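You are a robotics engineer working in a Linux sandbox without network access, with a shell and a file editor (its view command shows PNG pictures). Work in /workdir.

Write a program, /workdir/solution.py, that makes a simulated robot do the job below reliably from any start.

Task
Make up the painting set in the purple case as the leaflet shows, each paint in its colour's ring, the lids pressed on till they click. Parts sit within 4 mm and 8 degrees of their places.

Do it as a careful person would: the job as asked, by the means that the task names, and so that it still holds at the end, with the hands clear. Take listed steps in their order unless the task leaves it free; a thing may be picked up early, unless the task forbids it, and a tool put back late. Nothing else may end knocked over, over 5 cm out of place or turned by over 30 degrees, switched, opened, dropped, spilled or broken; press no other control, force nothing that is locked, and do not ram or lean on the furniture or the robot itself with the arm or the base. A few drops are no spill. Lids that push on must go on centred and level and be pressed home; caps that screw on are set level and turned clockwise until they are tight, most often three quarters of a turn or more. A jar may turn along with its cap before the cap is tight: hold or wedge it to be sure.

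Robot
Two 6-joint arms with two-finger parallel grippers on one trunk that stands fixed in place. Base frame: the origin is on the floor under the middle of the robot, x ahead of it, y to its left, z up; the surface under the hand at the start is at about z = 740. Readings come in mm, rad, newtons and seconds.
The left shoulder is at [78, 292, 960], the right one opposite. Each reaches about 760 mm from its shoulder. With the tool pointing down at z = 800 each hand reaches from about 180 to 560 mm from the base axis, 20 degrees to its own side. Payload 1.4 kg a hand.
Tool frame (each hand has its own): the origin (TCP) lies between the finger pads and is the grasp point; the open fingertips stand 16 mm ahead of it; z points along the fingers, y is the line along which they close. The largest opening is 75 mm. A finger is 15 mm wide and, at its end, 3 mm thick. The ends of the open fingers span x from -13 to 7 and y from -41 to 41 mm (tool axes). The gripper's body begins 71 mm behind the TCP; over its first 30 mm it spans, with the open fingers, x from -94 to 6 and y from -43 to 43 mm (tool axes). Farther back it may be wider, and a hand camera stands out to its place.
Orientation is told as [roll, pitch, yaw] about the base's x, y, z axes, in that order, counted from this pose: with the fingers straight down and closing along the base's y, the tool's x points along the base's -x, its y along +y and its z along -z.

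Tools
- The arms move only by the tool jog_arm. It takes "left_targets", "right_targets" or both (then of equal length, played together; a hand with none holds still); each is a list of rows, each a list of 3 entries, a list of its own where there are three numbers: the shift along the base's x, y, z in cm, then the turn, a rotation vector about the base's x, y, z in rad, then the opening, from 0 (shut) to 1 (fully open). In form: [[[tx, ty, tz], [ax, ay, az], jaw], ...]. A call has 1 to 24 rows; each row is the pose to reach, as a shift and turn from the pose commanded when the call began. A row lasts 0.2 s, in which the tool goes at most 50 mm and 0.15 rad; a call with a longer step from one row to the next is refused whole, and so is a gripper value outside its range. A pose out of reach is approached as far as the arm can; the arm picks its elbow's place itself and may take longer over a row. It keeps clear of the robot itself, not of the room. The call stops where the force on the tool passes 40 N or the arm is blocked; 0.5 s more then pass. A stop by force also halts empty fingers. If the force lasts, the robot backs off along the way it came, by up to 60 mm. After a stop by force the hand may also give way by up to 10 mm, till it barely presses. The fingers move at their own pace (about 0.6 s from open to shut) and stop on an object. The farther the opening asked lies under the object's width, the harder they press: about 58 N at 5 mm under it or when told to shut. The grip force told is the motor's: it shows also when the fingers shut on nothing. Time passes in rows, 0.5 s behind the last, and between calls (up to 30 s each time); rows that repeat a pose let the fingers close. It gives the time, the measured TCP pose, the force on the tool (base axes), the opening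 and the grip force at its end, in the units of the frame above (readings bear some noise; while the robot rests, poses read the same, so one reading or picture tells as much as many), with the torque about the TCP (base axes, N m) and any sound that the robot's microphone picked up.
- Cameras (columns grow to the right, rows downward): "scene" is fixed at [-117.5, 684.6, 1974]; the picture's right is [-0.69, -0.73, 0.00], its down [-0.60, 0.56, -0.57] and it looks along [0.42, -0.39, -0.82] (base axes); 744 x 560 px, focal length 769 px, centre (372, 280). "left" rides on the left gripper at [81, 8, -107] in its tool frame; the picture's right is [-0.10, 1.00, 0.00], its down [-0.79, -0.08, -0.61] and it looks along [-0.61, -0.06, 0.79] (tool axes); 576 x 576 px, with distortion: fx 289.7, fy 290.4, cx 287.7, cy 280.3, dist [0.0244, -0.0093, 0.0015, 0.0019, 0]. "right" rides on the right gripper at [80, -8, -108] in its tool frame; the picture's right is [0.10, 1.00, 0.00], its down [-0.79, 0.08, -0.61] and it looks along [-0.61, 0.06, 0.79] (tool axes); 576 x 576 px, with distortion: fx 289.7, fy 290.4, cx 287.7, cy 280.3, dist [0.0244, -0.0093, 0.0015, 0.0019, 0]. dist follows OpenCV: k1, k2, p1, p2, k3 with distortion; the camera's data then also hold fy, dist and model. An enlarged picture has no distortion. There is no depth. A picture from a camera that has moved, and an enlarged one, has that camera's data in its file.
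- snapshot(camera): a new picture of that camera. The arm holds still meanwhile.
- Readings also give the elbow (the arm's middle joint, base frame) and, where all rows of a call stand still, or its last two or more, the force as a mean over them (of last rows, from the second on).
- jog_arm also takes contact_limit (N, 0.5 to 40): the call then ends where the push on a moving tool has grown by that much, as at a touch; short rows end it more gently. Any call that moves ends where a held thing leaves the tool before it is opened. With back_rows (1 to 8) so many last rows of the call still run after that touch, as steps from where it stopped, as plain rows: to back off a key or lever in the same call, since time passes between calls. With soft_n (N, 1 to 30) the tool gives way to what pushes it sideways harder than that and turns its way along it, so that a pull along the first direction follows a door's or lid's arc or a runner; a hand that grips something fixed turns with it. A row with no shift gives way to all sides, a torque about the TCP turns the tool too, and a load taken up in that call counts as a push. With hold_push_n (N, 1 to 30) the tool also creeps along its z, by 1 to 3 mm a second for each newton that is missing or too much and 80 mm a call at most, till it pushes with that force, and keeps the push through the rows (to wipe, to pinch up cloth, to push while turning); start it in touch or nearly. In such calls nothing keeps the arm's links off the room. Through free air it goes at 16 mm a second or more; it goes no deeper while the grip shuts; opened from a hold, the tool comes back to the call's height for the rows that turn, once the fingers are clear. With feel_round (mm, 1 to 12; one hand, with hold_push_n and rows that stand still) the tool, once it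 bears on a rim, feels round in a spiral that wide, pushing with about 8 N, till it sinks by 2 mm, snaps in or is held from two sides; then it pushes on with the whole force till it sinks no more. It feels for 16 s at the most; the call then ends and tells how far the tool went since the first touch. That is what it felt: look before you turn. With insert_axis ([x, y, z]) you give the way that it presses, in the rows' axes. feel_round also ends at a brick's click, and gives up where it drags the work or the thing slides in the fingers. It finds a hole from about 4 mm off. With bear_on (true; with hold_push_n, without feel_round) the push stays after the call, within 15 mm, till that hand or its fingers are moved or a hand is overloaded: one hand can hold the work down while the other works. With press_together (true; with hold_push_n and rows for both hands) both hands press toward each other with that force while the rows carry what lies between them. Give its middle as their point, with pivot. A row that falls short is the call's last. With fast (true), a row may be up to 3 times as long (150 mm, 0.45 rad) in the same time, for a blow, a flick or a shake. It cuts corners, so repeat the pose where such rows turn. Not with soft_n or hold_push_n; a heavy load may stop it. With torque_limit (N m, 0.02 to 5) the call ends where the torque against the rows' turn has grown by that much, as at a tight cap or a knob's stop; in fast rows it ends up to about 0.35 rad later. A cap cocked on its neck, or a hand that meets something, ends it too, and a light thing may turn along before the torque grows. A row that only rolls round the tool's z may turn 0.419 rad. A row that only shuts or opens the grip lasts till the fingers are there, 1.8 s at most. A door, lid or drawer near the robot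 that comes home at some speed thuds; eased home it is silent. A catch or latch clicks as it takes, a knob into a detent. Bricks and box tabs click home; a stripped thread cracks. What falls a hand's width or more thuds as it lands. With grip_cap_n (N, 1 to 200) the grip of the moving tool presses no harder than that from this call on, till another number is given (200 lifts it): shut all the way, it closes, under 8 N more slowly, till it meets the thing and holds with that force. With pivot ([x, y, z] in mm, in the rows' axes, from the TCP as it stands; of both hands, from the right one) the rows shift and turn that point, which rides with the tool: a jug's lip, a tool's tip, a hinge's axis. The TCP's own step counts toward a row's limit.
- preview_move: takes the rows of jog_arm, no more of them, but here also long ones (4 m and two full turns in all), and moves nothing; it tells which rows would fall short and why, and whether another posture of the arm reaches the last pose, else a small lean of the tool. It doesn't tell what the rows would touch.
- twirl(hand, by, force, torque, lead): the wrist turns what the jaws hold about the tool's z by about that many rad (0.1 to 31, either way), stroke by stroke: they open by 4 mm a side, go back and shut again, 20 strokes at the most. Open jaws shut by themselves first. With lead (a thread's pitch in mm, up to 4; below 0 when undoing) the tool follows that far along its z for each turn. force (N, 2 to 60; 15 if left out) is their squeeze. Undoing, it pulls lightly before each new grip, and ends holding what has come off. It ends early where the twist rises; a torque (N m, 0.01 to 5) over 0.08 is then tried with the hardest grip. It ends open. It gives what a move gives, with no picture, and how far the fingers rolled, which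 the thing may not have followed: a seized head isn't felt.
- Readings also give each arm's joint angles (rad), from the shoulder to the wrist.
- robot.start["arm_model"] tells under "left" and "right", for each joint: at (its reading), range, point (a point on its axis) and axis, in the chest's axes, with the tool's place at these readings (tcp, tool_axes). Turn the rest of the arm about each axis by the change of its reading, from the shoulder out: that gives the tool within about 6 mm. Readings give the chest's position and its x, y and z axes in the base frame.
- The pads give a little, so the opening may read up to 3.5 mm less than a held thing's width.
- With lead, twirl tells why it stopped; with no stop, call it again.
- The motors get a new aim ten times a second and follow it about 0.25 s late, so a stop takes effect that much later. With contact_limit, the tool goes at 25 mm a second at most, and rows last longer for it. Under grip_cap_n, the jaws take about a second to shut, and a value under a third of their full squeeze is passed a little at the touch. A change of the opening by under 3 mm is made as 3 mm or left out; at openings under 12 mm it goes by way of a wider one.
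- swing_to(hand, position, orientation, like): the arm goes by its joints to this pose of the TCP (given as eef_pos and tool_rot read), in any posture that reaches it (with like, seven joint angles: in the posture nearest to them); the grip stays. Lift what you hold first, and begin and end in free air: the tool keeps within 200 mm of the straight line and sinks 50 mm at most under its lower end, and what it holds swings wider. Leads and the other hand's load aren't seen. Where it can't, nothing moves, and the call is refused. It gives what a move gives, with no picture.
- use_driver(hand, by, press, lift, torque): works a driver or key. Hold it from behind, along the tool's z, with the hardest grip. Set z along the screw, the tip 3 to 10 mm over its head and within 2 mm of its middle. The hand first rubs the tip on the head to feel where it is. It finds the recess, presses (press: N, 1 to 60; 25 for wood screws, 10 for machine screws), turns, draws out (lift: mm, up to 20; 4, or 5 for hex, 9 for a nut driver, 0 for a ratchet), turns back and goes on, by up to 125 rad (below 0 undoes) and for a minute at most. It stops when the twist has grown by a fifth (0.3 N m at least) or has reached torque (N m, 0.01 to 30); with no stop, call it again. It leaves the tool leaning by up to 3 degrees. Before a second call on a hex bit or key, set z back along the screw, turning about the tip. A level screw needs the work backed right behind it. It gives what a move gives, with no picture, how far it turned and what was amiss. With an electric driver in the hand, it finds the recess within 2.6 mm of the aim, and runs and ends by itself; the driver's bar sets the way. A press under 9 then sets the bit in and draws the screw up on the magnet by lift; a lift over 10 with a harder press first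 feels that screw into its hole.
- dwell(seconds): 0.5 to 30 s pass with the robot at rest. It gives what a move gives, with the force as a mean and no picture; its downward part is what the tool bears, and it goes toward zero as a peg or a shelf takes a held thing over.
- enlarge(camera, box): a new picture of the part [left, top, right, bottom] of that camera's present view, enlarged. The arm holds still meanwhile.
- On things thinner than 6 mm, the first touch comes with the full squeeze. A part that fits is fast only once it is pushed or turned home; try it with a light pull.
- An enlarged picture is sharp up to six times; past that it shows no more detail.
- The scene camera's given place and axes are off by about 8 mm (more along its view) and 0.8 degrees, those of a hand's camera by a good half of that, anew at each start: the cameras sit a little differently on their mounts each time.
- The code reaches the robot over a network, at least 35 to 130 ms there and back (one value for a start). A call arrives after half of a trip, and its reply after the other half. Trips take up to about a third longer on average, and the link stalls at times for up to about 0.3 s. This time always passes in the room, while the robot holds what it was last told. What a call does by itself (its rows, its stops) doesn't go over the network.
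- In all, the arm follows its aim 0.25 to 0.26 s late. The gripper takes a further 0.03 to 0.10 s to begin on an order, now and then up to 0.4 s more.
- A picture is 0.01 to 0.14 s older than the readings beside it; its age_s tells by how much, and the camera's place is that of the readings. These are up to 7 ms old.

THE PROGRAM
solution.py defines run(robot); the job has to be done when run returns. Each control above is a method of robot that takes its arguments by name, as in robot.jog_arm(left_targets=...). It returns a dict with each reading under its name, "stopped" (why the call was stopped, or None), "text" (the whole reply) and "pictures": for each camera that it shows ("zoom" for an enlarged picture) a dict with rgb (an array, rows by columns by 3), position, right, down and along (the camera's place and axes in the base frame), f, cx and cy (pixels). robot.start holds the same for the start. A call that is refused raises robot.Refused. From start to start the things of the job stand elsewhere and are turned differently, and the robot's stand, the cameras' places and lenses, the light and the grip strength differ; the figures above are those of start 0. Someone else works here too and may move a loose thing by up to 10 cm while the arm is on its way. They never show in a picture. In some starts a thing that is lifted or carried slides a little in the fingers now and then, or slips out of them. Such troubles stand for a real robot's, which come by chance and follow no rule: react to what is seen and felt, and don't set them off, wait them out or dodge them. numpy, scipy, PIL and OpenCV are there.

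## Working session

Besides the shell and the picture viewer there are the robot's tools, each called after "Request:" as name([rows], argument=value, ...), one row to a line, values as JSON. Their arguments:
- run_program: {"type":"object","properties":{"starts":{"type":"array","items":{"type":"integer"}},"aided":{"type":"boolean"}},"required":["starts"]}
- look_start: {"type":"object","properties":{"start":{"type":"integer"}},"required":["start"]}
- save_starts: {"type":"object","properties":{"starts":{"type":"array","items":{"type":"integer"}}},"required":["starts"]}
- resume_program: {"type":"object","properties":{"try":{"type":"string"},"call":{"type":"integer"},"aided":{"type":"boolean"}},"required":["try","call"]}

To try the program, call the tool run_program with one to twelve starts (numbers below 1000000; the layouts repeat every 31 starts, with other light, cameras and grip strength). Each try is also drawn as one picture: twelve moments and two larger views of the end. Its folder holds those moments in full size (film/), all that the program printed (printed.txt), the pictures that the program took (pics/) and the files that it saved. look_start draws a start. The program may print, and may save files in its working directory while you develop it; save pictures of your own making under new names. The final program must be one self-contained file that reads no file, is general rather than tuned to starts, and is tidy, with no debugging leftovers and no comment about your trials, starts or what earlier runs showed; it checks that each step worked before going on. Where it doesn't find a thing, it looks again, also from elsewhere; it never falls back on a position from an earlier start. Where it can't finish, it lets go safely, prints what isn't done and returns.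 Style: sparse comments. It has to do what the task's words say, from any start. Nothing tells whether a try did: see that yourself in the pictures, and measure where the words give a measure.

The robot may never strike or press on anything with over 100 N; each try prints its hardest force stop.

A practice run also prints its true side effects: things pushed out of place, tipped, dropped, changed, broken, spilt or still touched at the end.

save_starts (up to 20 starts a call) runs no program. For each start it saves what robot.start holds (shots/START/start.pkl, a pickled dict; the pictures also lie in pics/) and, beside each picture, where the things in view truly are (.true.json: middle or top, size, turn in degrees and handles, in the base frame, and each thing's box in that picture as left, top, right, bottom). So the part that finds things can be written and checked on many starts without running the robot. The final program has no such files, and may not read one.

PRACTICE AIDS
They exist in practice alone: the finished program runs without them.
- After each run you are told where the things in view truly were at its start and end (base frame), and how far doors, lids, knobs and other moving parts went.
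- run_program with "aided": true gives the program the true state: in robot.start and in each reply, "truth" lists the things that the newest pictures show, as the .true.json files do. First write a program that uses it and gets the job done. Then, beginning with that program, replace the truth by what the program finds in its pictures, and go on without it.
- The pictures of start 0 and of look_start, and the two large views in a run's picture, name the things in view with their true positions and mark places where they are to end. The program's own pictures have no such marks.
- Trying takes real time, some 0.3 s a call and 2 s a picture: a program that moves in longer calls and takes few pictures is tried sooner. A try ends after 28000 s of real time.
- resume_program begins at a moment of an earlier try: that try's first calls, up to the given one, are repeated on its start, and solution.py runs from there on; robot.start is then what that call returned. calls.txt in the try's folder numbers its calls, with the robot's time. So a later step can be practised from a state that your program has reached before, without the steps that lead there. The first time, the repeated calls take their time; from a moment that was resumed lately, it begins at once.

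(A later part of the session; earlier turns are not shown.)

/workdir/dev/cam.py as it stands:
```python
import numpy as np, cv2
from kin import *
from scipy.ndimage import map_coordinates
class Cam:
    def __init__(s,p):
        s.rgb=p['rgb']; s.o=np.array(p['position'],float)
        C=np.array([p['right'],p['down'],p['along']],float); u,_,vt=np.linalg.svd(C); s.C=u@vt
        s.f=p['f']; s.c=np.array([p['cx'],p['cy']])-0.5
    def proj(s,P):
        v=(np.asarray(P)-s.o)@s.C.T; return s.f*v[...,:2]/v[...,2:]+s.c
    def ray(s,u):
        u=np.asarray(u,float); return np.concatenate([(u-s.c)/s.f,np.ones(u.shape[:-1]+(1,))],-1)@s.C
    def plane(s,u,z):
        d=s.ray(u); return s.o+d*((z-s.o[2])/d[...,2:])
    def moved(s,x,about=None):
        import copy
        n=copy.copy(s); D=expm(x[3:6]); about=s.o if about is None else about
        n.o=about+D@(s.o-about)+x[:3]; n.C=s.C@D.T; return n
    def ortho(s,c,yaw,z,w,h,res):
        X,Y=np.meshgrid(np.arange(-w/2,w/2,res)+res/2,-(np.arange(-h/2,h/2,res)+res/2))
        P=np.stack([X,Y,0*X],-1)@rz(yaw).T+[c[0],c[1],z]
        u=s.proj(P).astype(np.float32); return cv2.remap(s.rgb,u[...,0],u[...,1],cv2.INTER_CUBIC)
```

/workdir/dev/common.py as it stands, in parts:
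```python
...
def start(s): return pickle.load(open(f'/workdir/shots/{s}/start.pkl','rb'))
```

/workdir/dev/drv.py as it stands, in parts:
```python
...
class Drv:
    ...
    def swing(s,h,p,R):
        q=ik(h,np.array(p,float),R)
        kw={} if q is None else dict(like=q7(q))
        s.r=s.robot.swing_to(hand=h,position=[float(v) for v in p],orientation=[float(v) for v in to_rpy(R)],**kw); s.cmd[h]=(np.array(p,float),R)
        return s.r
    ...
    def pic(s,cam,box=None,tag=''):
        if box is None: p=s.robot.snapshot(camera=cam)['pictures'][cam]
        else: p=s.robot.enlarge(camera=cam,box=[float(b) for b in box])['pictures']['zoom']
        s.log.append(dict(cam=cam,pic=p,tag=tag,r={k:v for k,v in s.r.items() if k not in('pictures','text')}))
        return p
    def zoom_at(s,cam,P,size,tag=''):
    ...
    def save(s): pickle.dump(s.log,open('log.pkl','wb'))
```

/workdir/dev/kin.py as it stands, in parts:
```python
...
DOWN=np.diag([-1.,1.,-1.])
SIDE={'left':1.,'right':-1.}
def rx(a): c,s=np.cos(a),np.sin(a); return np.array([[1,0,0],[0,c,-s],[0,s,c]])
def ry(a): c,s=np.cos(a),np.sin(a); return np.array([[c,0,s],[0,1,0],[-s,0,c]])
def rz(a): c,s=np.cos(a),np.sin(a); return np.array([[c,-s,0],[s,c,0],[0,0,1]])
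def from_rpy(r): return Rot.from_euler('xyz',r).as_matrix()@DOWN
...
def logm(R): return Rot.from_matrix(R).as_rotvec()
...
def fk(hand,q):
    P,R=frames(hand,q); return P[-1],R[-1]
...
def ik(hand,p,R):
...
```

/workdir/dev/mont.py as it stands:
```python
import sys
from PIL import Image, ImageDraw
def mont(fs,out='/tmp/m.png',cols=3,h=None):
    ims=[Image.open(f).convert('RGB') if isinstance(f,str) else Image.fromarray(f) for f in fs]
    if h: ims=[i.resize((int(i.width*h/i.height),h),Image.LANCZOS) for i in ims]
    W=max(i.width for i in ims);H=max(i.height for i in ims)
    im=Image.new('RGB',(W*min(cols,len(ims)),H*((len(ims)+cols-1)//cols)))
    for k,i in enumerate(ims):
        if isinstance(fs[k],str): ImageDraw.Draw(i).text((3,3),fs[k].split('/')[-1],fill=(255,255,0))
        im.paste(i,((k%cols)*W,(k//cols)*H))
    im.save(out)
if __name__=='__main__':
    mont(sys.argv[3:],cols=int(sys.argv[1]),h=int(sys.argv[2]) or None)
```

View /tmp/m.png

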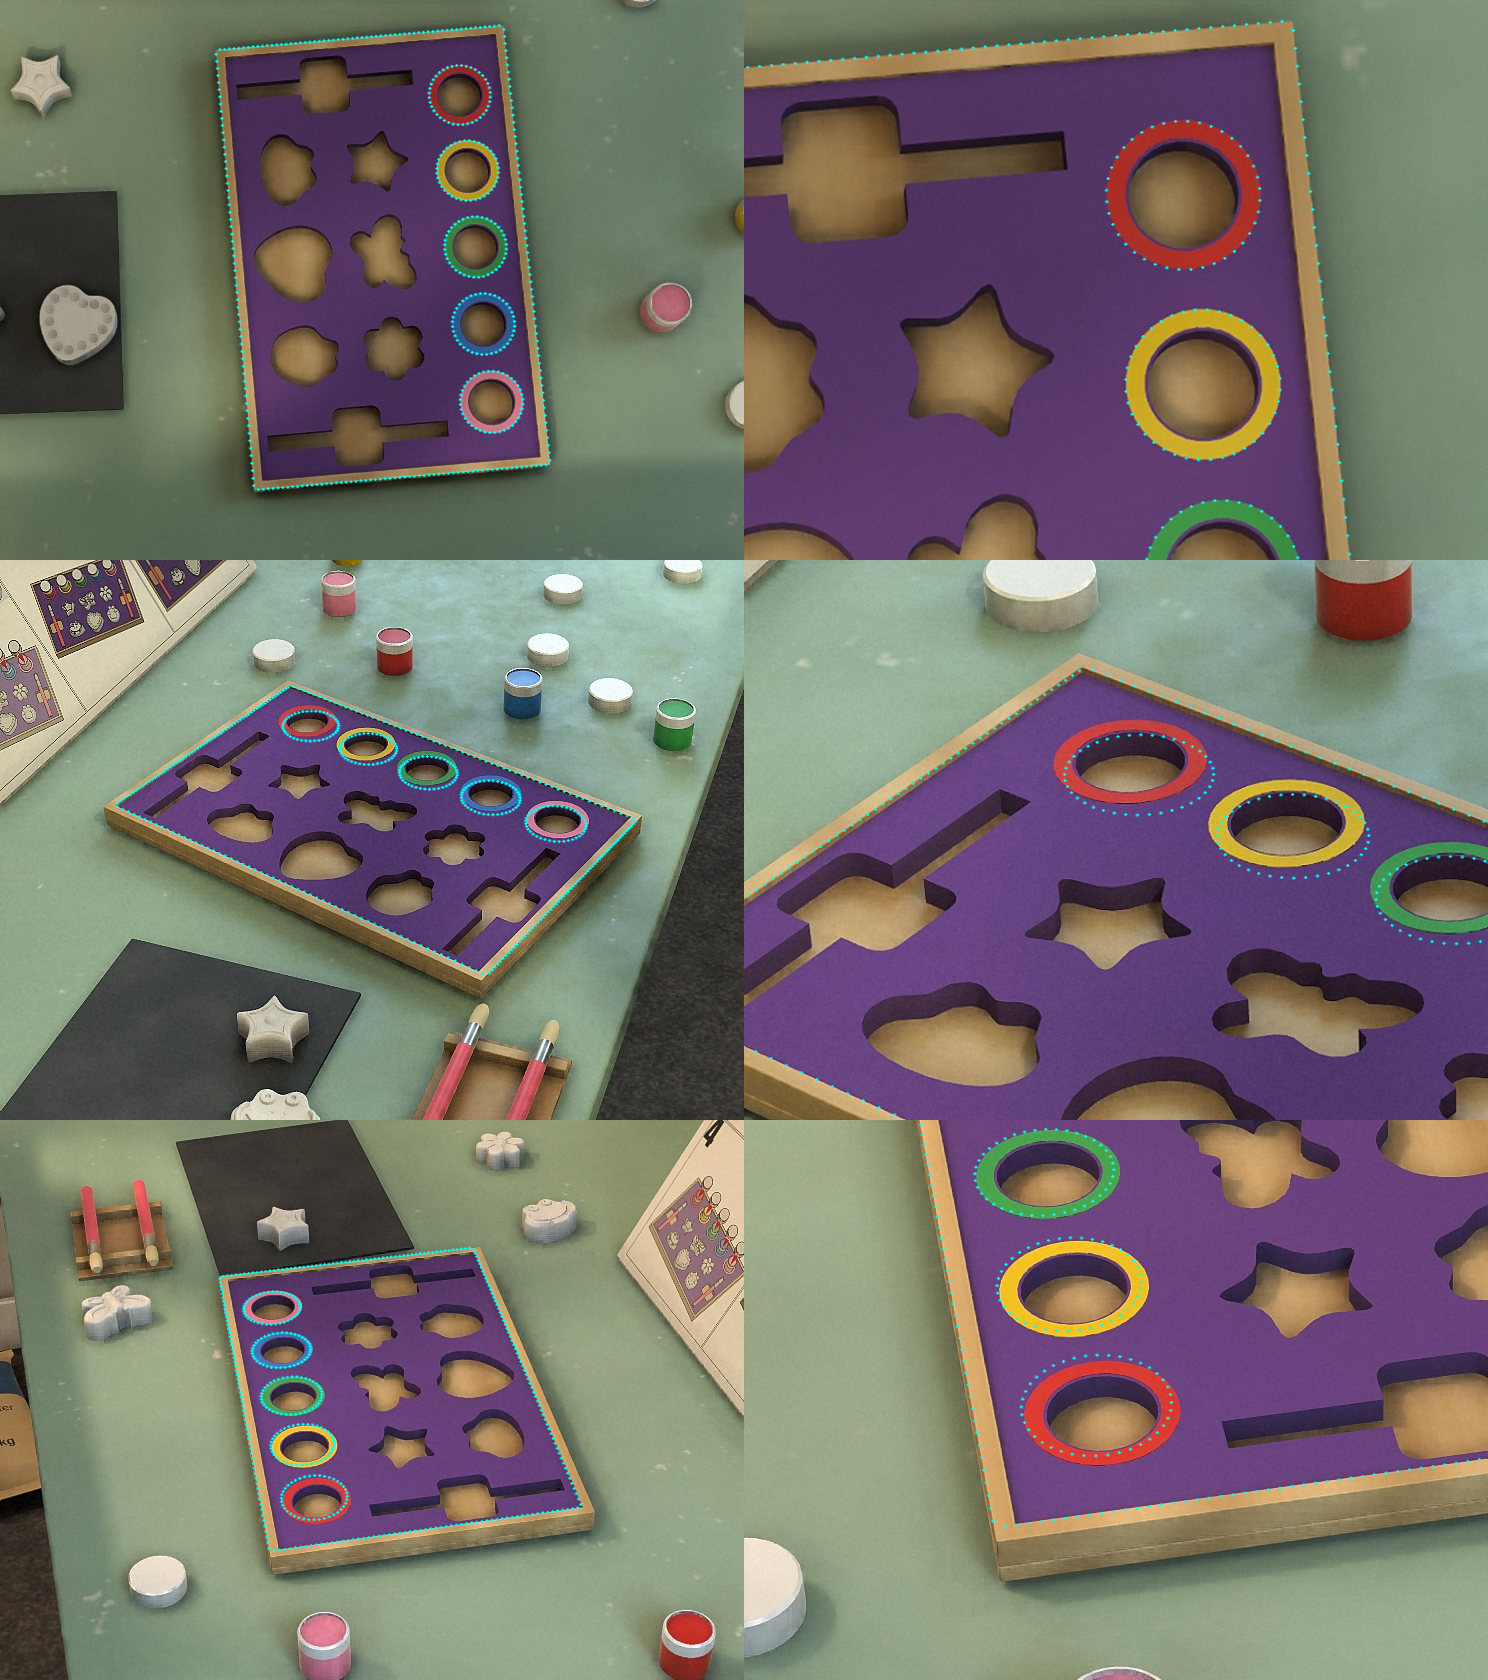

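```bash
cd /workdir; cat > dev/m4.py <<'E'
import sys,pickle; sys.path.insert(0,'dev')
from cam import *
from scipy.optimize import least_squares
from mont import mont
def prep(c):
    c.F=cv2.GaussianBlur(c.rgb.astype(np.float32),(0,0),.8); l=np.log(c.F+8)
    c.Pu=np.minimum(l[...,0],l[...,2])-l[...,1]; c.Lum=l.mean(2)
def search(cam,ch,P,Nn,rng,fine=True,thr=.03):
    u=cam.proj(P); T=np.cross([0,0,1.],Nn); t=cam.proj(P+0.1*T)-u; t/=np.linalg.norm(t,axis=1)[:,None]
    n=np.stack([t[:,1],-t[:,0]],1); n*=np.sign(((cam.proj(P+0.1*Nn)-u)*n).sum(1))[:,None]
    s=np.arange(-rng,rng+.1,.5); X=(u[:,None]+s[None,:,None]*n[:,None]).astype(np.float32)
    v=cv2.remap(ch,X[...,0],X[...,1],cv2.INTER_LINEAR,borderMode=cv2.BORDER_REPLICATE)
    g=v[:,2:]-v[:,:-2]; k=g[:,1:-1].argmax(1)+1; i=np.arange(len(k)); st=g[i,k]
    if fine:
        v=cv2.remap(cam.F,X[...,0],X[...,1],cv2.INTER_LINEAR,borderMode=cv2.BORDER_REPLICATE)
        g=np.linalg.norm(v[:,2:]-v[:,:-2],axis=2); k=(g*(abs(np.arange(g.shape[1])-k[:,None])<=3))[:,1:-1].argmax(1)+1
    a,b,c=g[i,k-1],g[i,k],g[i,k+1]; d=s[k+1]+.5*np.clip(.5*(a-c)/(a-2*b+c-1e-9),-1,1)
    H,W=ch.shape[:2]; ok=(u>rng+2).all(1)&(u[:,0]<W-rng-3)&(u[:,1]<H-rng-3)&(st>thr)
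    return u+d[:,None]*n,n,ok
a=np.linspace(0,2*np.pi,40,endpoint=False); circ=np.stack([np.cos(a),np.sin(a),0*a],1)
def model(m,o):
    pitch,yr,R,zf,hx,hy=m
    P=[circ*R+[pitch*k,yr,zf] for k in range(-2,3)];N=[circ]*5
    for ax,h,l in((0,hx,98),(1,hy,154)):
        for sg in(-1,1):
            t=np.linspace(-l+5,l-5,60); p=np.zeros((60,3));p[:,ax]=sg*h;p[:,1-ax]=t;p[:,2]=18 if o[ax]*sg>h else zf;n=np.zeros((60,3));n[:,ax]=-sg
            P.append(p);N.append(n)
    return np.concatenate(P),np.concatenate(N)
if __name__=='__main__':
  S=pickle.load(open('/tmp/cams.pkl','rb'))
  sets=[]
  for s,cams in zip((1,29,11,22),S):
    L=pickle.load(open(f'runs/007_start{s}/log.pkl','rb'));T=L[-1][0]
    Y=rz(np.radians(T['yaw']));c0=np.array(T['centre'])-[0,0,9]
    c=Cam(L[1]['pic']); o0=Y.T@(c.o-c0); C0=c.C@Y
    x=np.r_[cams[0].o-o0,logm(cams[0].C.T@C0)]
    for c in cams: c.o=o0;c.C=C0;prep(c)
    sets.append([cams,x])
  m=np.array([56,68,22,15.6,154,98.])
  for it,rng in enumerate([10,10,6,8,4,4]):
    obs=[]
    for k,(cams,x) in enumerate(sets):
        for c in cams[(0 if it<3 else 1):(1 if it<3 else 7)]:
            cc=c.moved(x); P,N=model(m,c.o); u,n,ok=search(cc,c.Pu,P,N,rng); obs.append((k,c,u[ok],n[ok],ok))
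    def res(z):
        r=[((c.moved(z[6+6*k:12+6*k]).proj(model(z[:6],c.o)[0][ok])-u)*n).sum(1) for k,c,u,n,ok in obs]
        X=z[6:].reshape(-1,6)
        return np.concatenate(r+[(X[:,:3]/8).ravel(),(X[:,3:]/.014).ravel(),[(z[0]-56)*1000],(z[:6]-m)*(1000 if it<3 else 0)])
    z=least_squares(res,np.r_[m,np.concatenate([x for _,x in sets])],loss='soft_l1',f_scale=.5,x_scale='jac').x
    m=z[:6]
    for k in range(len(sets)): sets[k][1]=z[6+6*k:12+6*k]
    print(m,np.median(abs(res(z))))
  for _,x in sets: print(np.round(x[:3],1),np.round(np.degrees(x[3:]),2))
  S=[[c.moved(x) for c in cams] for cams,x in sets]
  pickle.dump(S,open('/tmp/cams2.pkl','wb'))
  out=[]
  for cams in S:
    acc=0;w=0
    for c in cams[1:]:
        im=c.ortho([0,0],0,m[3],330,220,.1).astype(np.float32); mk=cv2.erode((im.sum(2)>0).astype(np.uint8),np.ones((15,15)))[...,None]
        acc=acc+im*mk;w=w+mk
    out.append((acc/np.maximum(w,1)).astype(np.uint8))
  pickle.dump(out,open('/tmp/orth.pkl','wb'))
  mont(out,cols=2,h=700)
E
python3 dev/m4.py
```

```text
[ 55.99993737  67.99996014  21.99997469  15.60001102 154.00004448
  98.00003575] 0.17355993158042776
[ 55.99990573  67.99991588  21.99997369  15.60002048 154.00009068
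  98.00006644] 0.17260021146219037
[ 55.99988138  67.99986591  21.99999754  15.60003058 154.00014016
  98.00009929] 0.1647755956246387
[ 56.00000002  67.98952189  22.00224751  16.71341045 153.94429992
  98.05077054] 0.20892109478826365
[ 55.99999974  67.99667595  22.00314011  16.72198832 153.93527399
  98.05379134] 0.21739109618938665
[ 55.99999975  67.98549972  22.00268465  16.72055188 153.9339795
  98.04711447] 0.21555914710232166
[  3.9 -11.3   7.8] [ 0.38  0.3  -0.05]
[-4.3 -5.5  4.9] [-0.21 -0.92 -0.61]
[-8.4 -4.2 -2.7] [-0.32 -0.63 -0.33]
[ 4.6  1.3 -5.4] [0.32 0.11 0.43]
```

View /tmp/m.png

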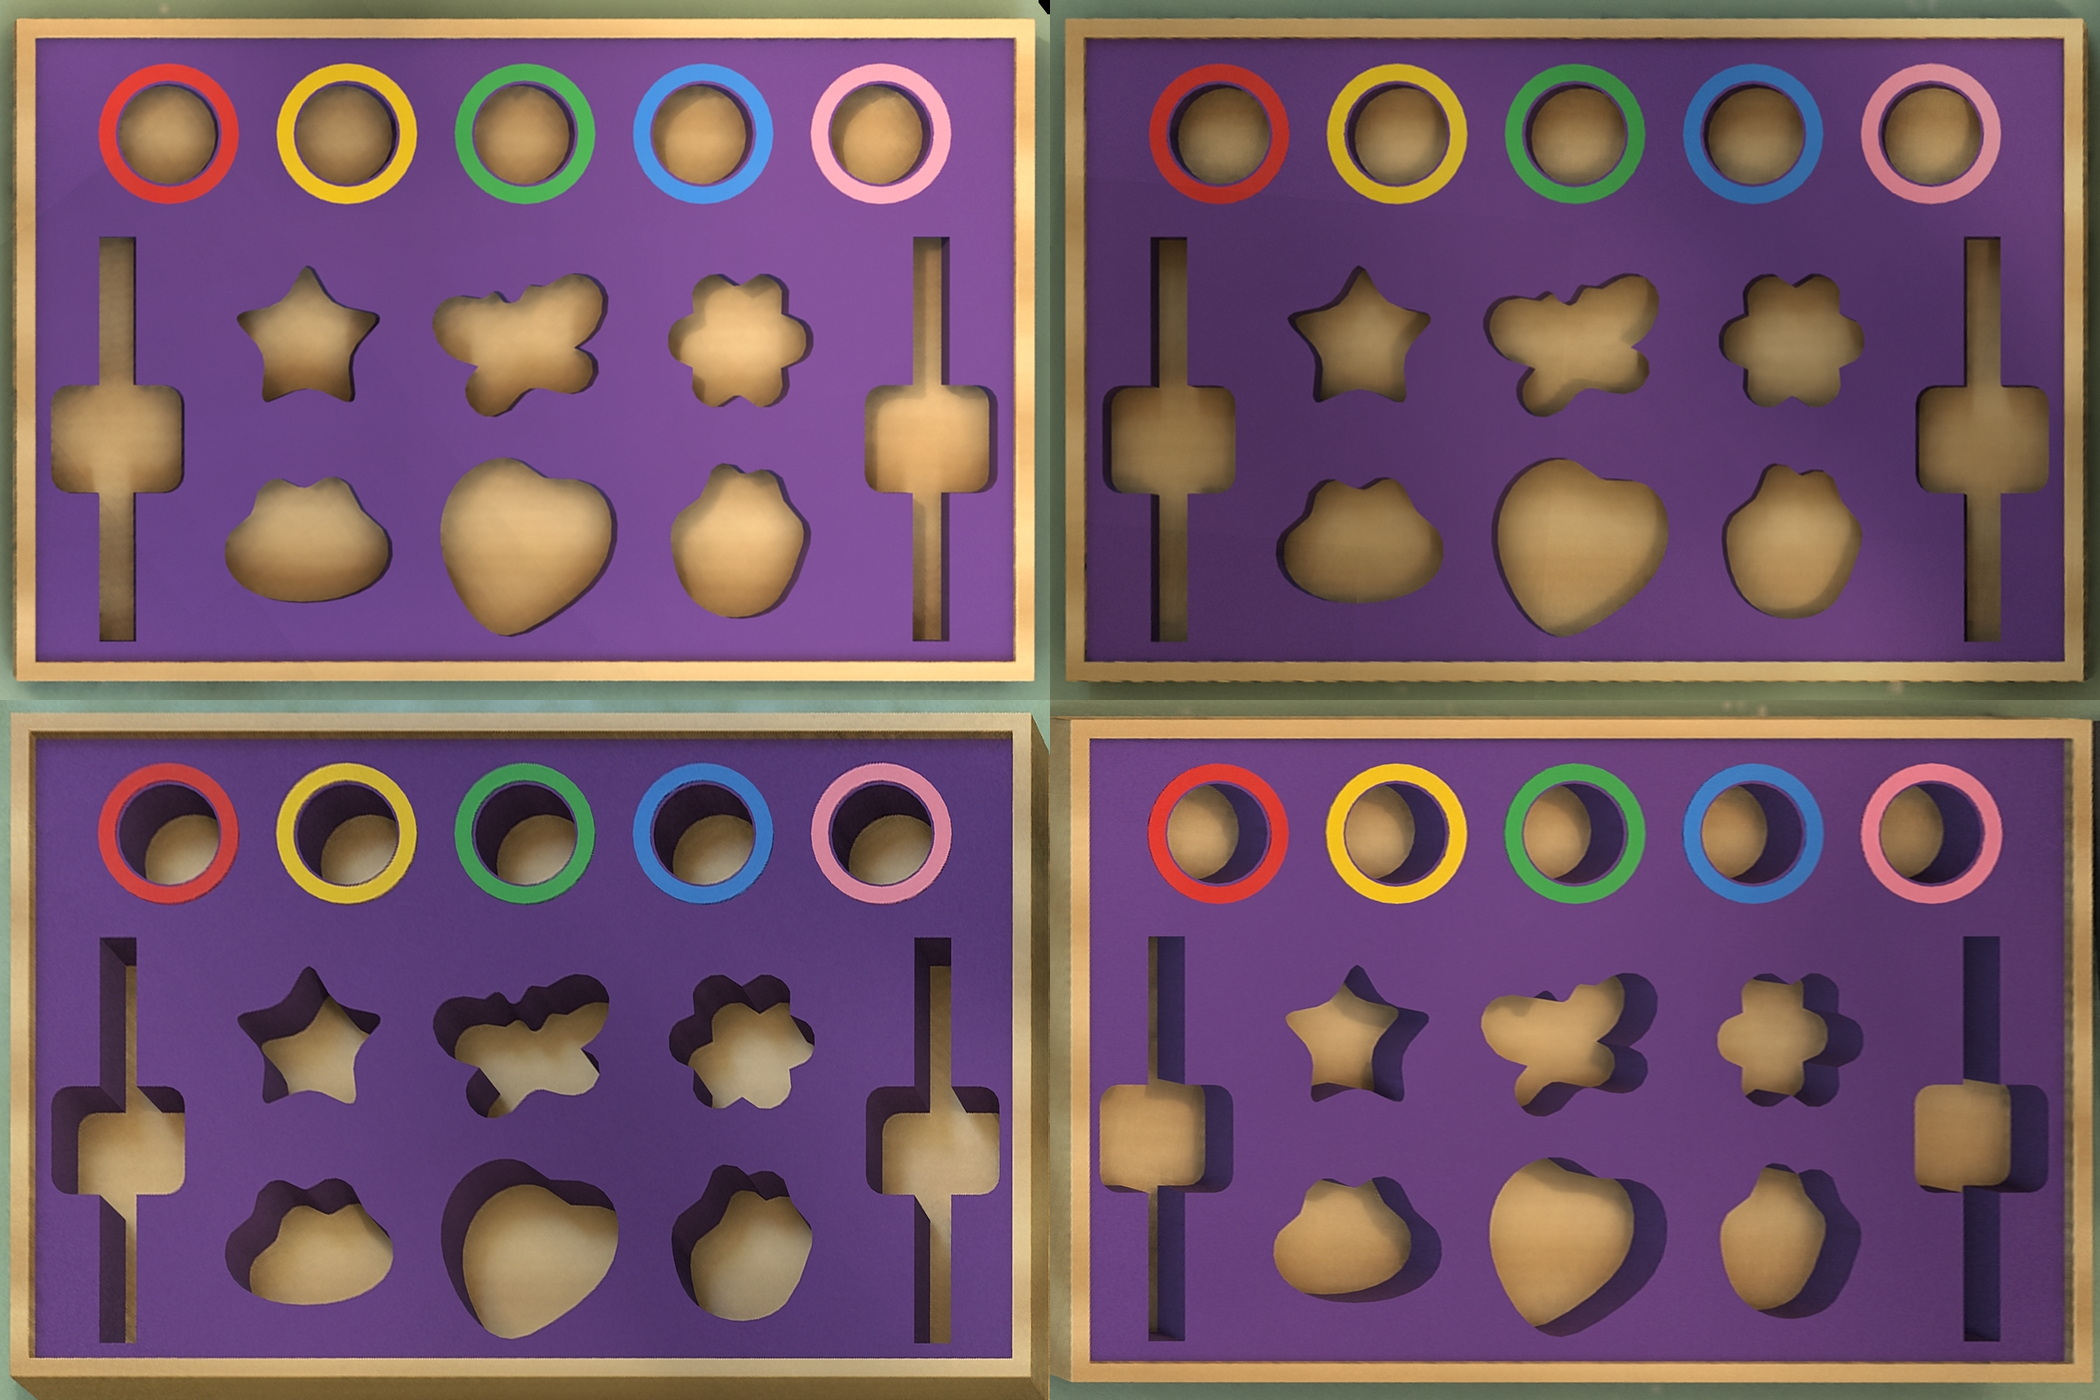

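```bash
cd /workdir; cat > dev/m5.py <<'E'
import sys,pickle; sys.path.insert(0,'dev')
from m4 import *
from scipy.ndimage import gaussian_filter1d
S=pickle.load(open('/tmp/cams2.pkl','rb')); O=pickle.load(open('/tmp/orth.pkl','rb'))
def resample(P,step):
    Q=np.r_[P,P[:1]]; s=np.r_[0,np.cumsum(np.linalg.norm(np.diff(Q,axis=0),axis=1))]
    t=np.linspace(0,s[-1],int(round(s[-1]/step)),endpoint=False); return np.c_[np.interp(t,s,Q[:,0]),np.interp(t,s,Q[:,1])]
def normals(P):
    t=np.roll(P,-1,0)-np.roll(P,1,0); t/=np.linalg.norm(t,axis=1)[:,None]; return np.c_[t[:,1],-t[:,0]]
def ccw(P): return P if np.sum(P[:,0]*np.roll(P[:,1],-1)-P[:,1]*np.roll(P[:,0],-1))>0 else P[::-1]
if __name__=='__main__':
  mk=0
  for im in O[:2]:
    l=np.log(cv2.GaussianBlur(im.astype(np.float32),(0,0),1)+8); mk=mk|(l[...,2]-l[...,1]<0.1).astype(np.uint8)
  seeds=dict(star=(-68,0),butterfly=(0,0),daisy=(68,0),frog=(-68,-60),heart=(0,-60),paw=(68,-60),slotL=(-128,-28),slotR=(128,-28),hole=(0,68))
  n,lab=cv2.connectedComponents(mk); out={}
  for k,(x,y) in seeds.items():
    if k=='hole': out[k]=circ[:,:2]*15.7+[0,68]; continue
    m=(lab==lab[int((110-y)*10),int((165+x)*10)]).astype(np.uint8)
    c=max(cv2.findContours(m,cv2.RETR_EXTERNAL,cv2.CHAIN_APPROX_NONE)[0],key=cv2.contourArea)[:,0]
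    P=ccw(np.c_[(c[:,0]+.5)*.1-165,110-(c[:,1]+.5)*.1]); out[k]=resample(gaussian_filter1d(P,4,axis=0,mode='wrap'),.5)
  def offsets(P,z,mode,rng):
    N=np.c_[normals(P),np.zeros(len(P))]; P3=np.c_[P,np.full(len(P),z)]; D=[];W=[];Sl=[]
    for cams in S:
      for c in cams[1:]:
        v=P3-c.o; sl=(v*N).sum(1)/-v[:,2]
        if mode=='near': u,n,ok=search(c,c.Pu,P3,N,rng,thr=.08); ok&=sl<-.01
        if mode=='far': u,n,ok=search(c,c.Lum,P3,N,rng,fine=False,thr=.02); ok&=sl>.2
        if mode=='floor': u,n,ok=search(c,c.Pu,P3,N,rng,thr=.08); ok&=sl>.3
        D.append(np.where(ok,((c.plane(u,z)-P3)*N).sum(1),np.nan)); Sl.append(sl)
    return np.array(D),np.array(Sl)
  import warnings; warnings.simplefilter('ignore')
  zf=16.2
  for it in range(4):
    dz=[]
    for k,P in out.items():
        a,sa=offsets(P,zf,'near',4 if it<2 else 3); b,sb=offsets(P,zf,'far',3)
        D=np.r_[a,b];Sl=np.r_[sa,sb]
        d=np.nan_to_num(np.nanmedian(D,0)); d=gaussian_filter1d(d,1,mode='wrap')
        e=D-d; ok=abs(e)<.7; sm=np.nanmean(np.where(ok,Sl,np.nan),0); x=(Sl-sm)[ok]
        dz.append((e[ok]*x).sum()/(x*x).sum())
        out[k]=resample(gaussian_filter1d(P+normals(P)*d[:,None],.6,axis=0,mode='wrap'),.5)
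    zf+=np.median(dz); print(zf,np.round(dz,2))
  for k,P in out.items():
    z=4 if k=='hole' else 8
    for it in range(3):
        D,Sl=offsets(P,z,'floor',8); z+=np.nanmedian(D/Sl)
    print(k,np.round(P.min(0),2),np.round(P.max(0),2),np.round(np.ptp(P,axis=0),2),np.round((P.min(0)+P.max(0))/2,2),'floor',round(z,2))
  pickle.dump(out,open('dev/pockets.pkl','wb'))
  im=S[2][0].ortho([0,0],0,zf,330,220,.1)*0
  for c in S[2][1:]:
    j=c.ortho([0,0],0,zf,330,220,.1); m=cv2.erode((j.sum(2)>0).astype(np.uint8),np.ones((15,15)))>0; im[m]=j[m]
  for P in out.values(): cv2.polylines(im,[np.round(np.c_[(P[:,0]+165)*10-.5,(110-P[:,1])*10-.5]*16).astype(np.int32)],True,(0,255,255),1,cv2.LINE_AA,4)
  cv2.imwrite('/tmp/m.png',im[800:2050,650:2650,::-1])
E
python3 dev/m5.py
```

```text
16.42930583593099 [0.2  0.21 0.24 0.2  0.23 0.24 0.22 0.25 0.24]
16.428718674795032 [-0.02 -0.02  0.01 -0.03 -0.    0.01  0.    0.06 -0.  ]
16.429084217923403 [-0.03 -0.02  0.01 -0.03  0.    0.01 -0.    0.05  0.  ]
16.428487921760745 [-0.03 -0.02  0.01 -0.03 -0.    0.01 -0.    0.05 -0.  ]
star [-90.47 -16.39] [-45.58  26.42] [44.89 42.81] [-68.03   5.02] floor 8.49
butterfly [-29.04 -20.99] [26.34 24.04] [55.38 45.04] [-1.35  1.53] floor 8.53
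daisy [ 45.15 -17.99] [90.83 23.88] [45.69 41.87] [67.99  2.95] floor 8.54
frog [-94.37 -79.69] [-41.59 -40.03] [52.78 39.66] [-67.98 -59.86] floor 8.46
heart [-26.5  -90.34] [ 29.16 -33.96] [55.65 56.37] [  1.33 -62.15] floor 8.55
paw [ 45.9  -84.59] [ 90.14 -35.79] [44.24 48.8 ] [ 68.02 -60.19] floor 8.54
slotL [-149.06  -91.68] [-107.09   35.68] [ 41.97 127.36] [-128.07  -28.  ] floor 8.51
slotR [107.01 -91.9 ] [148.99  35.64] [ 41.97 127.54] [128.   -28.13] floor 8.46
hole [-15.67  52.31] [15.64 83.73] [31.31 31.42] [-1.000e-02  6.802e+01] floor 8.57
```

View /tmp/m.png

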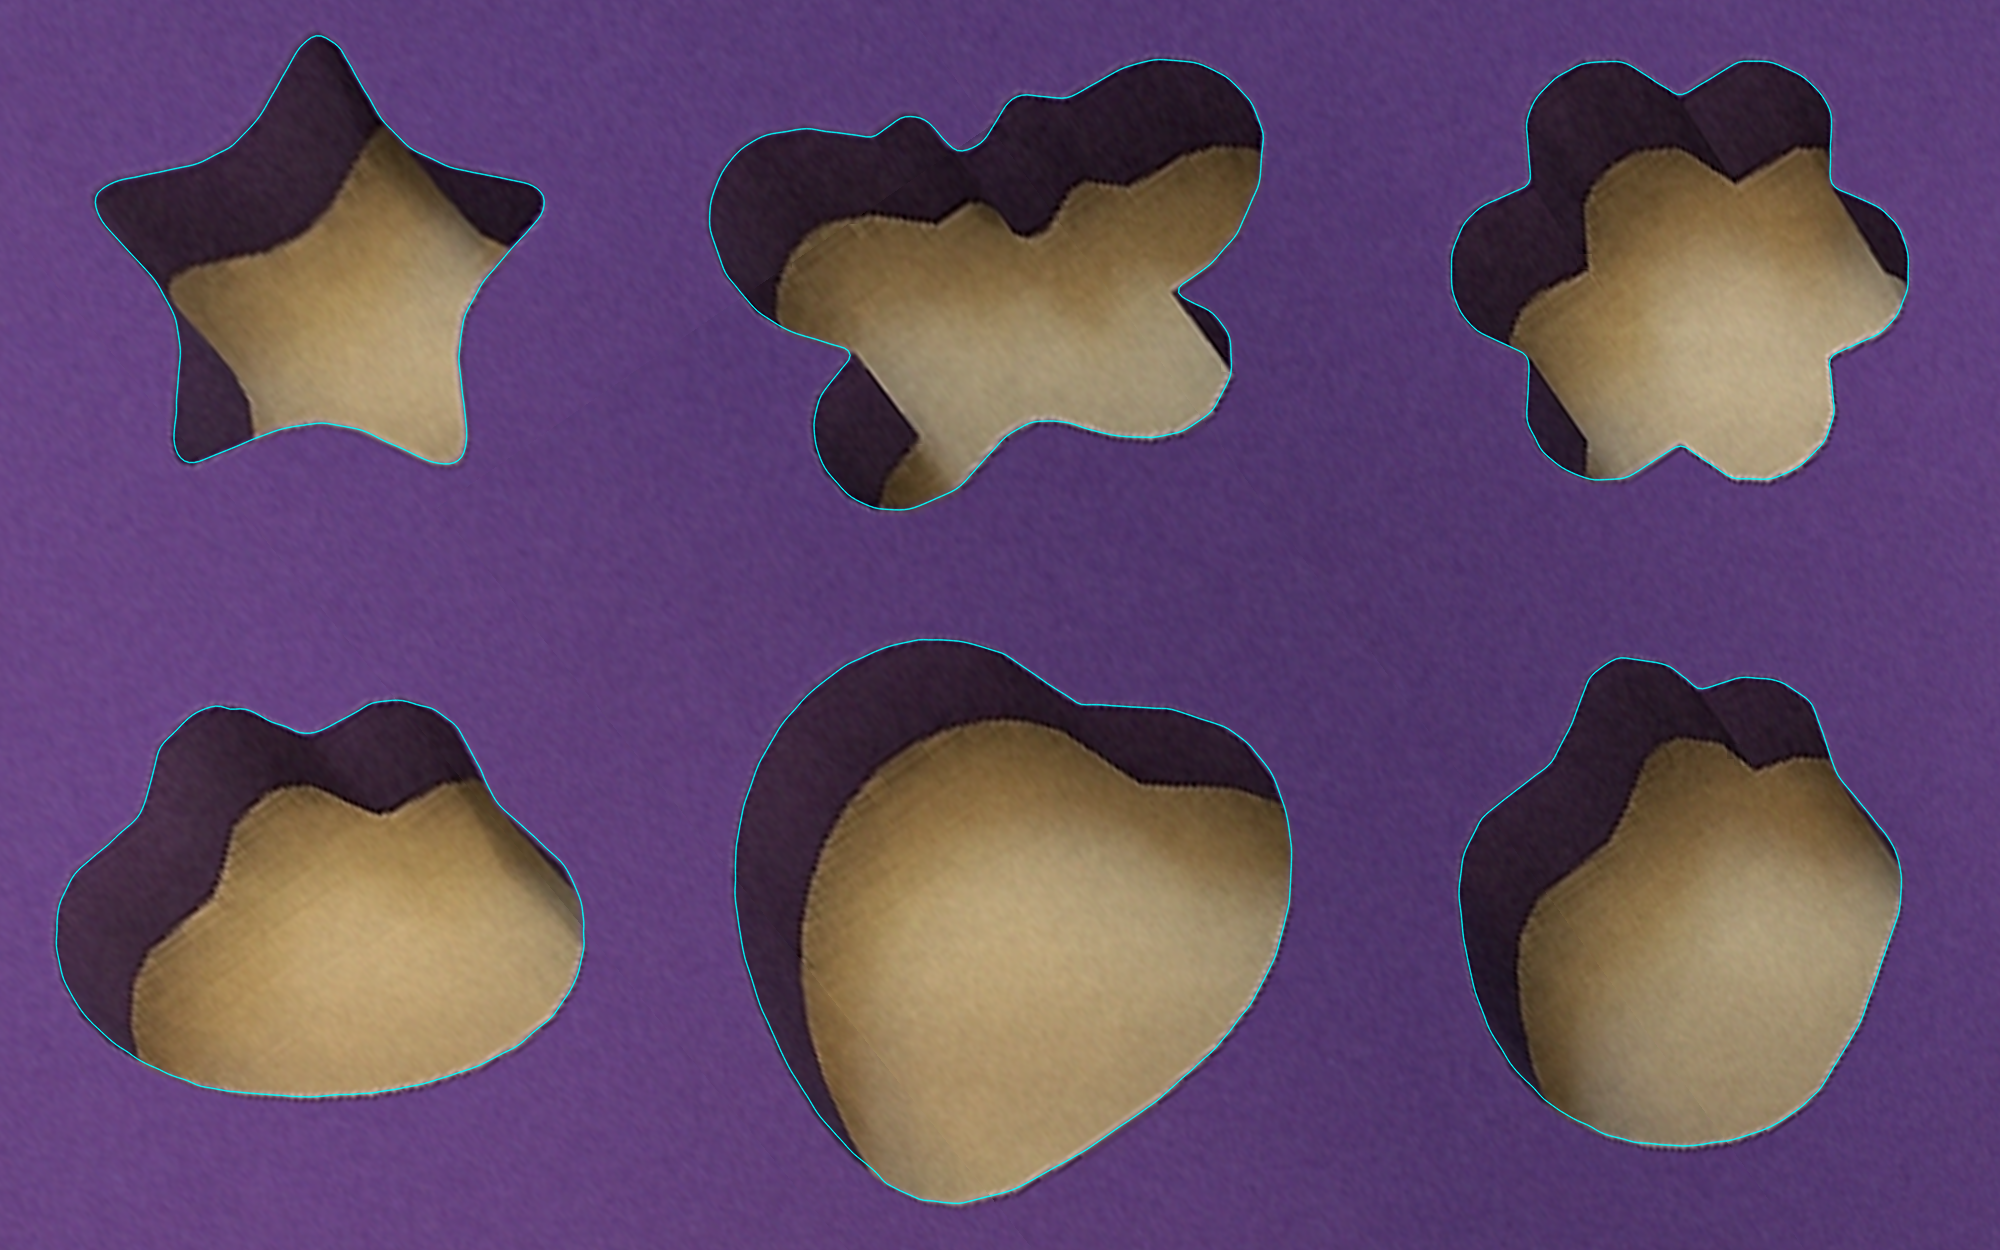

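```bash
cd /workdir; cat > solution.py <<'E'
import sys; sys.path.insert(0,'/workdir/dev')
from drv import *
def run(robot):
    d=Drv(robot); T=robot.start['truth']
    c=np.array([t for t in T if 'case' in t['name']][0]['centre']); rng=np.random.default_rng(int(c[0]))
    def park(h):
        q=np.array([-1.75,-0.5,2.0,1.5,np.pi/2,0]); d.swing(h,*fk(h,q))
    park('right'); park('left')
    d.zoom_at('scene',c,400,'case')
    for h,s in SIDE.items():
        d.swing(h,[300,200*s,950],DOWN)
        n=0
        while n<32:
            p=c+[rng.uniform(-140,90),rng.uniform(-150,150),rng.uniform(85,170)]
            R=rz(rng.uniform(-2.6,2.6))@ry(-np.radians(rng.uniform(-25,42)))@rx(rng.normal()*.08)@DOWN
            q=ik(h,p,R)
            if q is None or q[2]<.45 or abs(q[3])>1.45 or abs(q[5])>1.95: continue
            o=p+R@[81,8,-107]; v=R@[-.4,0,.92]; g=o+v*(756-o[2])/v[2]
            if abs(g-c)[:2].max()>110 or (p+R@[-94,0,-100])[0]>c[0]+170: continue
            try: d.swing(h,p,R)
            except robot.Refused as e: print(e); continue
            d.r=robot.dwell(seconds=.5)
            d.pic(h,[40,0,536,496],'cal'); d.log[-1]['cmd']=(p,R); n+=1
        d.swing(h,[300,200*s,950],DOWN)
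        park(h)
    d.log.append(dict(truth=T,start={k:v for k,v in robot.start.items()}))
    d.save()
E
```

```text
(no output)
```

Request:
run_program(starts=[6,12,25,21], aided=true)

```text
start 6: the program ran to its end; ended at 171 s after 201 calls; force stops 0; side effects: none; picture: runs/008_start6/film.png
truly, at the start (base frame, mm): painting set case middle [419.0, 75.0, 749.0], turned -90.0 degrees; chunky plaster star middle [629.0, 511.0, 749.0], turned -34.0 degrees; chunky plaster butterfly middle [607.0, 71.0, 749.0], turned 142.0 degrees; chunky plaster daisy middle [295.0, 531.0, 749.0], turned -39.0 degrees; chunky plaster frog middle [581.0, 198.0, 749.0], turned 118.0 degrees; chunky plaster heart middle [251.0, 171.0, 749.0], turned 8.0 degrees; chunky plaster paw middle [551.0, 441.0, 751.0], turned 137.0 degrees; red paint pot middle [502.0, -152.0, 755.0], turned -141.0 degrees; yellow paint pot middle [378.0, -234.0, 755.0], turned -24.0 degrees; green paint pot middle [627.0, -52.0, 755.0], turned -46.0 degrees; blue paint pot middle [264.0, 47.0, 755.0], turned -75.0 degrees; pink paint pot middle [252.0, -224.0, 755.0], turned -60.0 degrees; chunky paint brush middle [272.0, 400.0, 757.0], turned -174.0 degrees; chunky paint brush middle [316.0, 405.0, 757.0], turned -174.0 degrees; paint pot lid middle [249.0, -68.0, 746.0], turned 59.0 degrees; paint pot lid middle [660.0, -230.0, 746.0], turned -151.0 degrees
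truly, at the end (base frame, mm): painting set case middle [419.0, 75.0, 749.0], turned -90.0 degrees; chunky plaster star middle [629.0, 511.0, 749.0], turned -34.0 degrees; chunky plaster butterfly middle [607.0, 71.0, 749.0], turned 142.0 degrees; chunky plaster daisy middle [295.0, 531.0, 749.0], turned -39.0 degrees; chunky plaster frog middle [581.0, 198.0, 749.0], turned 118.0 degrees; chunky plaster heart middle [251.0, 171.0, 749.0], turned 8.0 degrees; chunky plaster paw middle [551.0, 441.0, 751.0], turned 137.0 degrees; red paint pot middle [502.0, -152.0, 755.0], turned -141.0 degrees; yellow paint pot middle [378.0, -234.0, 755.0], turned -24.0 degrees; green paint pot middle [627.0, -52.0, 755.0], turned -46.0 degrees; blue paint pot middle [264.0, 47.0, 755.0], turned -75.0 degrees; pink paint pot middle [252.0, -224.0, 755.0], turned -60.0 degrees; chunky paint brush middle [272.0, 400.0, 757.0], turned -174.0 degrees; chunky paint brush middle [316.0, 405.0, 757.0], turned -174.0 degrees; paint pot lid middle [249.0, -68.0, 746.0], turned 59.0 degrees; paint pot lid middle [660.0, -230.0, 746.0], turned -151.0 degrees

start 12: the program ran to its end; ended at 179 s after 201 calls; force stops 0; side effects: none; picture: runs/008_start12/film.png
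truly, at the start (base frame, mm): painting set case middle [369.0, -25.0, 749.0], turned -90.0 degrees; chunky plaster star middle [366.0, 365.0, 752.0], turned -179.0 degrees; chunky plaster butterfly middle [528.0, 16.0, 749.0], turned 147.0 degrees; chunky plaster daisy middle [447.0, 414.0, 751.0], turned 154.0 degrees; chunky plaster frog middle [578.0, 350.0, 749.0], turned 82.0 degrees; chunky plaster heart middle [340.0, 191.0, 752.0], turned -35.0 degrees; red paint pot middle [571.0, -163.0, 755.0], turned 35.0 degrees; yellow paint pot middle [563.0, -438.0, 755.0], turned 174.0 degrees; green paint pot middle [363.0, -234.0, 755.0], turned -88.0 degrees; blue paint pot middle [638.0, -305.0, 755.0], turned 142.0 degrees; pink paint pot middle [432.0, -366.0, 755.0], turned -85.0 degrees; chunky paint brush middle [202.0, 290.0, 757.0], turned 174.0 degrees; chunky paint brush middle [246.0, 286.0, 757.0], turned 174.0 degrees; paint pot lid middle [266.0, -297.0, 746.0], turned 90.0 degrees; paint pot lid middle [554.0, -98.0, 746.0], turned 164.0 degrees; paint pot lid middle [371.0, -326.0, 746.0], turned 50.0 degrees
truly, at the end (base frame, mm): painting set case middle [369.0, -25.0, 749.0], turned -90.0 degrees; chunky plaster star middle [366.0, 365.0, 752.0], turned -179.0 degrees; chunky plaster butterfly middle [528.0, 16.0, 749.0], turned 147.0 degrees; chunky plaster daisy middle [447.0, 414.0, 751.0], turned 154.0 degrees; chunky plaster frog middle [578.0, 350.0, 749.0], turned 82.0 degrees; chunky plaster heart middle [340.0, 191.0, 752.0], turned -35.0 degrees; chunky plaster paw middle [381.0, 490.0, 749.0], turned 97.0 degrees; red paint pot middle [571.0, -163.0, 755.0], turned 35.0 degrees; yellow paint pot middle [563.0, -438.0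, 755.0], turned 174.0 degrees; green paint pot middle [363.0, -234.0, 755.0], turned -88.0 degrees; blue paint pot middle [638.0, -305.0, 755.0], turned 142.0 degrees; pink paint pot middle [432.0, -366.0, 755.0], turned -85.0 degrees; chunky paint brush middle [202.0, 290.0, 757.0], turned 174.0 degrees; chunky paint brush middle [246.0, 286.0, 757.0], turned 174.0 degrees; paint pot lid middle [266.0, -297.0, 746.0], turned 90.0 degrees; paint pot lid middle [554.0, -98.0, 746.0], turned 164.0 degrees

start 25: the program ran to its end; ended at 170 s after 201 calls; force stops 0; side effects: none; picture: runs/008_start25/film.png
truly, at the start (base frame, mm): painting set case middle [394.0, -83.0, 749.0], turned -90.0 degrees; chunky plaster star middle [530.0, 240.0, 751.0], turned -92.0 degrees; chunky plaster butterfly middle [562.0, -53.0, 749.0], turned -1.0 degrees; chunky plaster daisy middle [540.0, 432.0, 749.0], turned 82.0 degrees; chunky plaster frog middle [416.0, 199.0, 752.0], turned -113.0 degrees; chunky plaster heart middle [605.0, 22.0, 749.0], turned 88.0 degrees; chunky plaster paw middle [358.0, 388.0, 749.0], turned -21.0 degrees; red paint pot middle [235.0, -220.0, 755.0], turned -68.0 degrees; yellow paint pot middle [712.0, -427.0, 755.0], turned -64.0 degrees; green paint pot middle [468.0, -420.0, 755.0], turned -30.0 degrees; blue paint pot middle [481.0, -340.0, 755.0], turned 130.0 degrees; pink paint pot middle [560.0, -259.0, 755.0], turned 57.0 degrees; chunky paint brush middle [233.0, 204.0, 757.0], turned -177.0 degrees; chunky paint brush middle [277.0, 206.0, 757.0], turned -177.0 degrees; paint pot lid middle [398.0, -313.0, 746.0], turned 158.0 degrees; paint pot lid middle [602.0, -142.0, 746.0], turned -43.0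 degrees
truly, at the end (base frame, mm): painting set case middle [394.0, -83.0, 749.0], turned -90.0 degrees; chunky plaster star middle [530.0, 240.0, 751.0], turned -92.0 degrees; chunky plaster butterfly middle [562.0, -53.0, 749.0], turned -1.0 degrees; chunky plaster daisy middle [540.0, 432.0, 749.0], turned 82.0 degrees; chunky plaster frog middle [416.0, 199.0, 752.0], turned -113.0 degrees; chunky plaster heart middle [605.0, 22.0, 749.0], turned 88.0 degrees; chunky plaster paw middle [358.0, 388.0, 749.0], turned -21.0 degrees; red paint pot middle [235.0, -220.0, 755.0], turned -68.0 degrees; yellow paint pot middle [712.0, -427.0, 755.0], turned -64.0 degrees; green paint pot middle [468.0, -420.0, 755.0], turned -30.0 degrees; blue paint pot middle [481.0, -340.0, 755.0], turned 130.0 degrees; pink paint pot middle [560.0, -259.0, 755.0], turned 57.0 degrees; chunky paint brush middle [233.0, 204.0, 757.0], turned -177.0 degrees; chunky paint brush middle [277.0, 206.0, 757.0], turned -177.0 degrees; paint pot lid middle [398.0, -313.0, 746.0], turned 158.0 degrees; paint pot lid middle [602.0, -142.0, 746.0], turned -43.0 degrees

start 21: the program ran to its end; ended at 167 s after 201 calls; force stops 0; side effects: none; picture: runs/008_start21/film.png
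truly, at the start (base frame, mm): painting set case middle [434.0, -19.0, 749.0], turned -177.0 degrees; chunky plaster star middle [571.0, 231.0, 749.0], turned 16.0 degrees; chunky plaster butterfly middle [190.0, -71.0, 749.0], turned 55.0 degrees; chunky plaster daisy middle [444.0, 310.0, 752.0], turned 95.0 degrees; chunky plaster frog middle [409.0, 431.0, 749.0], turned -10.0 degrees; chunky plaster heart middle [217.0, 99.0, 749.0], turned 165.0 degrees; chunky plaster paw middle [423.0, 170.0, 752.0], turned -33.0 degrees; red paint pot middle [391.0, -207.0, 755.0], turned -129.0 degrees; yellow paint pot middle [590.0, -313.0, 755.0], turned 106.0 degrees; green paint pot middle [272.0, -244.0, 755.0], turned -168.0 degrees; blue paint pot middle [404.0, -320.0, 755.0], turned 19.0 degrees; pink paint pot middle [558.0, -406.0, 755.0], turned -152.0 degrees; chunky paint brush middle [212.0, 283.0, 757.0], turned -165.0 degrees; chunky paint brush middle [255.0, 295.0, 757.0], turned -165.0 degrees; paint pot lid middle [399.0, -380.0, 746.0], turned 66.0 degrees; paint pot lid middle [204.0, -163.0, 746.0], turned -36.0 degrees
truly, at the end (base frame, mm): painting set case middle [434.0, -19.0, 749.0], turned -177.0 degrees; chunky plaster star middle [571.0, 231.0, 749.0], turned 16.0 degrees; chunky plaster butterfly middle [190.0, -71.0, 749.0], turned 55.0 degrees; chunky plaster daisy middle [444.0, 310.0, 752.0], turned 95.0 degrees; chunky plaster frog middle [409.0, 431.0, 749.0], turned -10.0 degrees; chunky plaster heart middle [217.0, 99.0, 749.0], turned 165.0 degrees; chunky plaster paw middle [423.0, 170.0, 752.0], turned -33.0 degrees; red paint pot middle [391.0, -207.0, 755.0], turned -129.0 degrees; yellow paint pot middle [590.0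, -313.0, 755.0], turned 106.0 degrees; green paint pot middle [272.0, -244.0, 755.0], turned -168.0 degrees; blue paint pot middle [404.0, -320.0, 755.0], turned 19.0 degrees; pink paint pot middle [558.0, -406.0, 755.0], turned -152.0 degrees; chunky paint brush middle [212.0, 283.0, 757.0], turned -165.0 degrees; chunky paint brush middle [255.0, 295.0, 757.0], turned -165.0 degrees; paint pot lid middle [399.0, -380.0, 746.0], turned 66.0 degrees; paint pot lid middle [204.0, -163.0, 746.0], turned -36.0 degrees
```

```bash
cd /workdir; cat > dev/g1.py <<'E'
import sys,pickle; sys.path.insert(0,'dev')
from cam import *
from mont import mont
ims=[]
for s in(6,12,25,21):
    L=pickle.load(open(f'runs/008_start{s}/log.pkl','rb'))
    for h in SIDE:
        A=np.array([l['pic']['rgb'] for l in L[:-1] if l['cam']==h])
        ims.append(np.clip(np.percentile(A,80,axis=0)*1.3,0,255).astype(np.uint8))
        l=[l for l in L[:-1] if l['cam']==h][0]; c=Cam(l['pic']); R=from_rpy(l['r'][h+'_tool_rot']); p=np.array(l['r'][h+'_eef_pos'])
        print(s,h,np.round(R.T@(c.o-p),1),np.round(c.C@R,3).tolist(),c.f,c.c)
mont(ims,cols=4,h=500)
E
python3 dev/g1.py
```

```text
6 left [  79.2    8.4 -108.5] [[-0.096, 0.995, -0.001], [-0.787, -0.076, -0.612], [-0.609, -0.058, 0.791]] 340.2 [288.8 325.9]
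6 right [  79.6   -7.3 -106.8] [[0.098, 0.995, 0.001], [-0.787, 0.078, -0.612], [-0.609, 0.059, 0.791]] 340.2 [288.8 325.9]
12 left [  80.2    8.1 -108.8] [[-0.097, 0.995, 0.0], [-0.786, -0.076, -0.614], [-0.611, -0.06, 0.79]] 340.2 [288.8 325.9]
12 right [  80.8   -6.8 -107. ] [[0.097, 0.995, -0.0], [-0.787, 0.077, -0.612], [-0.609, 0.06, 0.791]] 340.2 [288.8 325.9]
25 left [  80.1    7.1 -108.8] [[-0.097, 0.995, -0.002], [-0.787, -0.078, -0.612], [-0.609, -0.058, 0.791]] 340.2 [288.8 325.9]
25 right [  80.9   -8.5 -107.3] [[0.098, 0.995, -0.001], [-0.787, 0.077, -0.612], [-0.609, 0.061, 0.791]] 340.2 [288.8 325.9]
21 left [  79.1    7.4 -108.3] [[-0.097, 0.995, -0.001], [-0.787, -0.077, -0.612], [-0.61, -0.058, 0.791]] 340.2 [288.8 325.9]
21 right [  79.9   -8.3 -107. ] [[0.098, 0.995, -0.001], [-0.786, 0.076, -0.613], [-0.61, 0.061, 0.79]] 340.2 [288.8 325.9]
```

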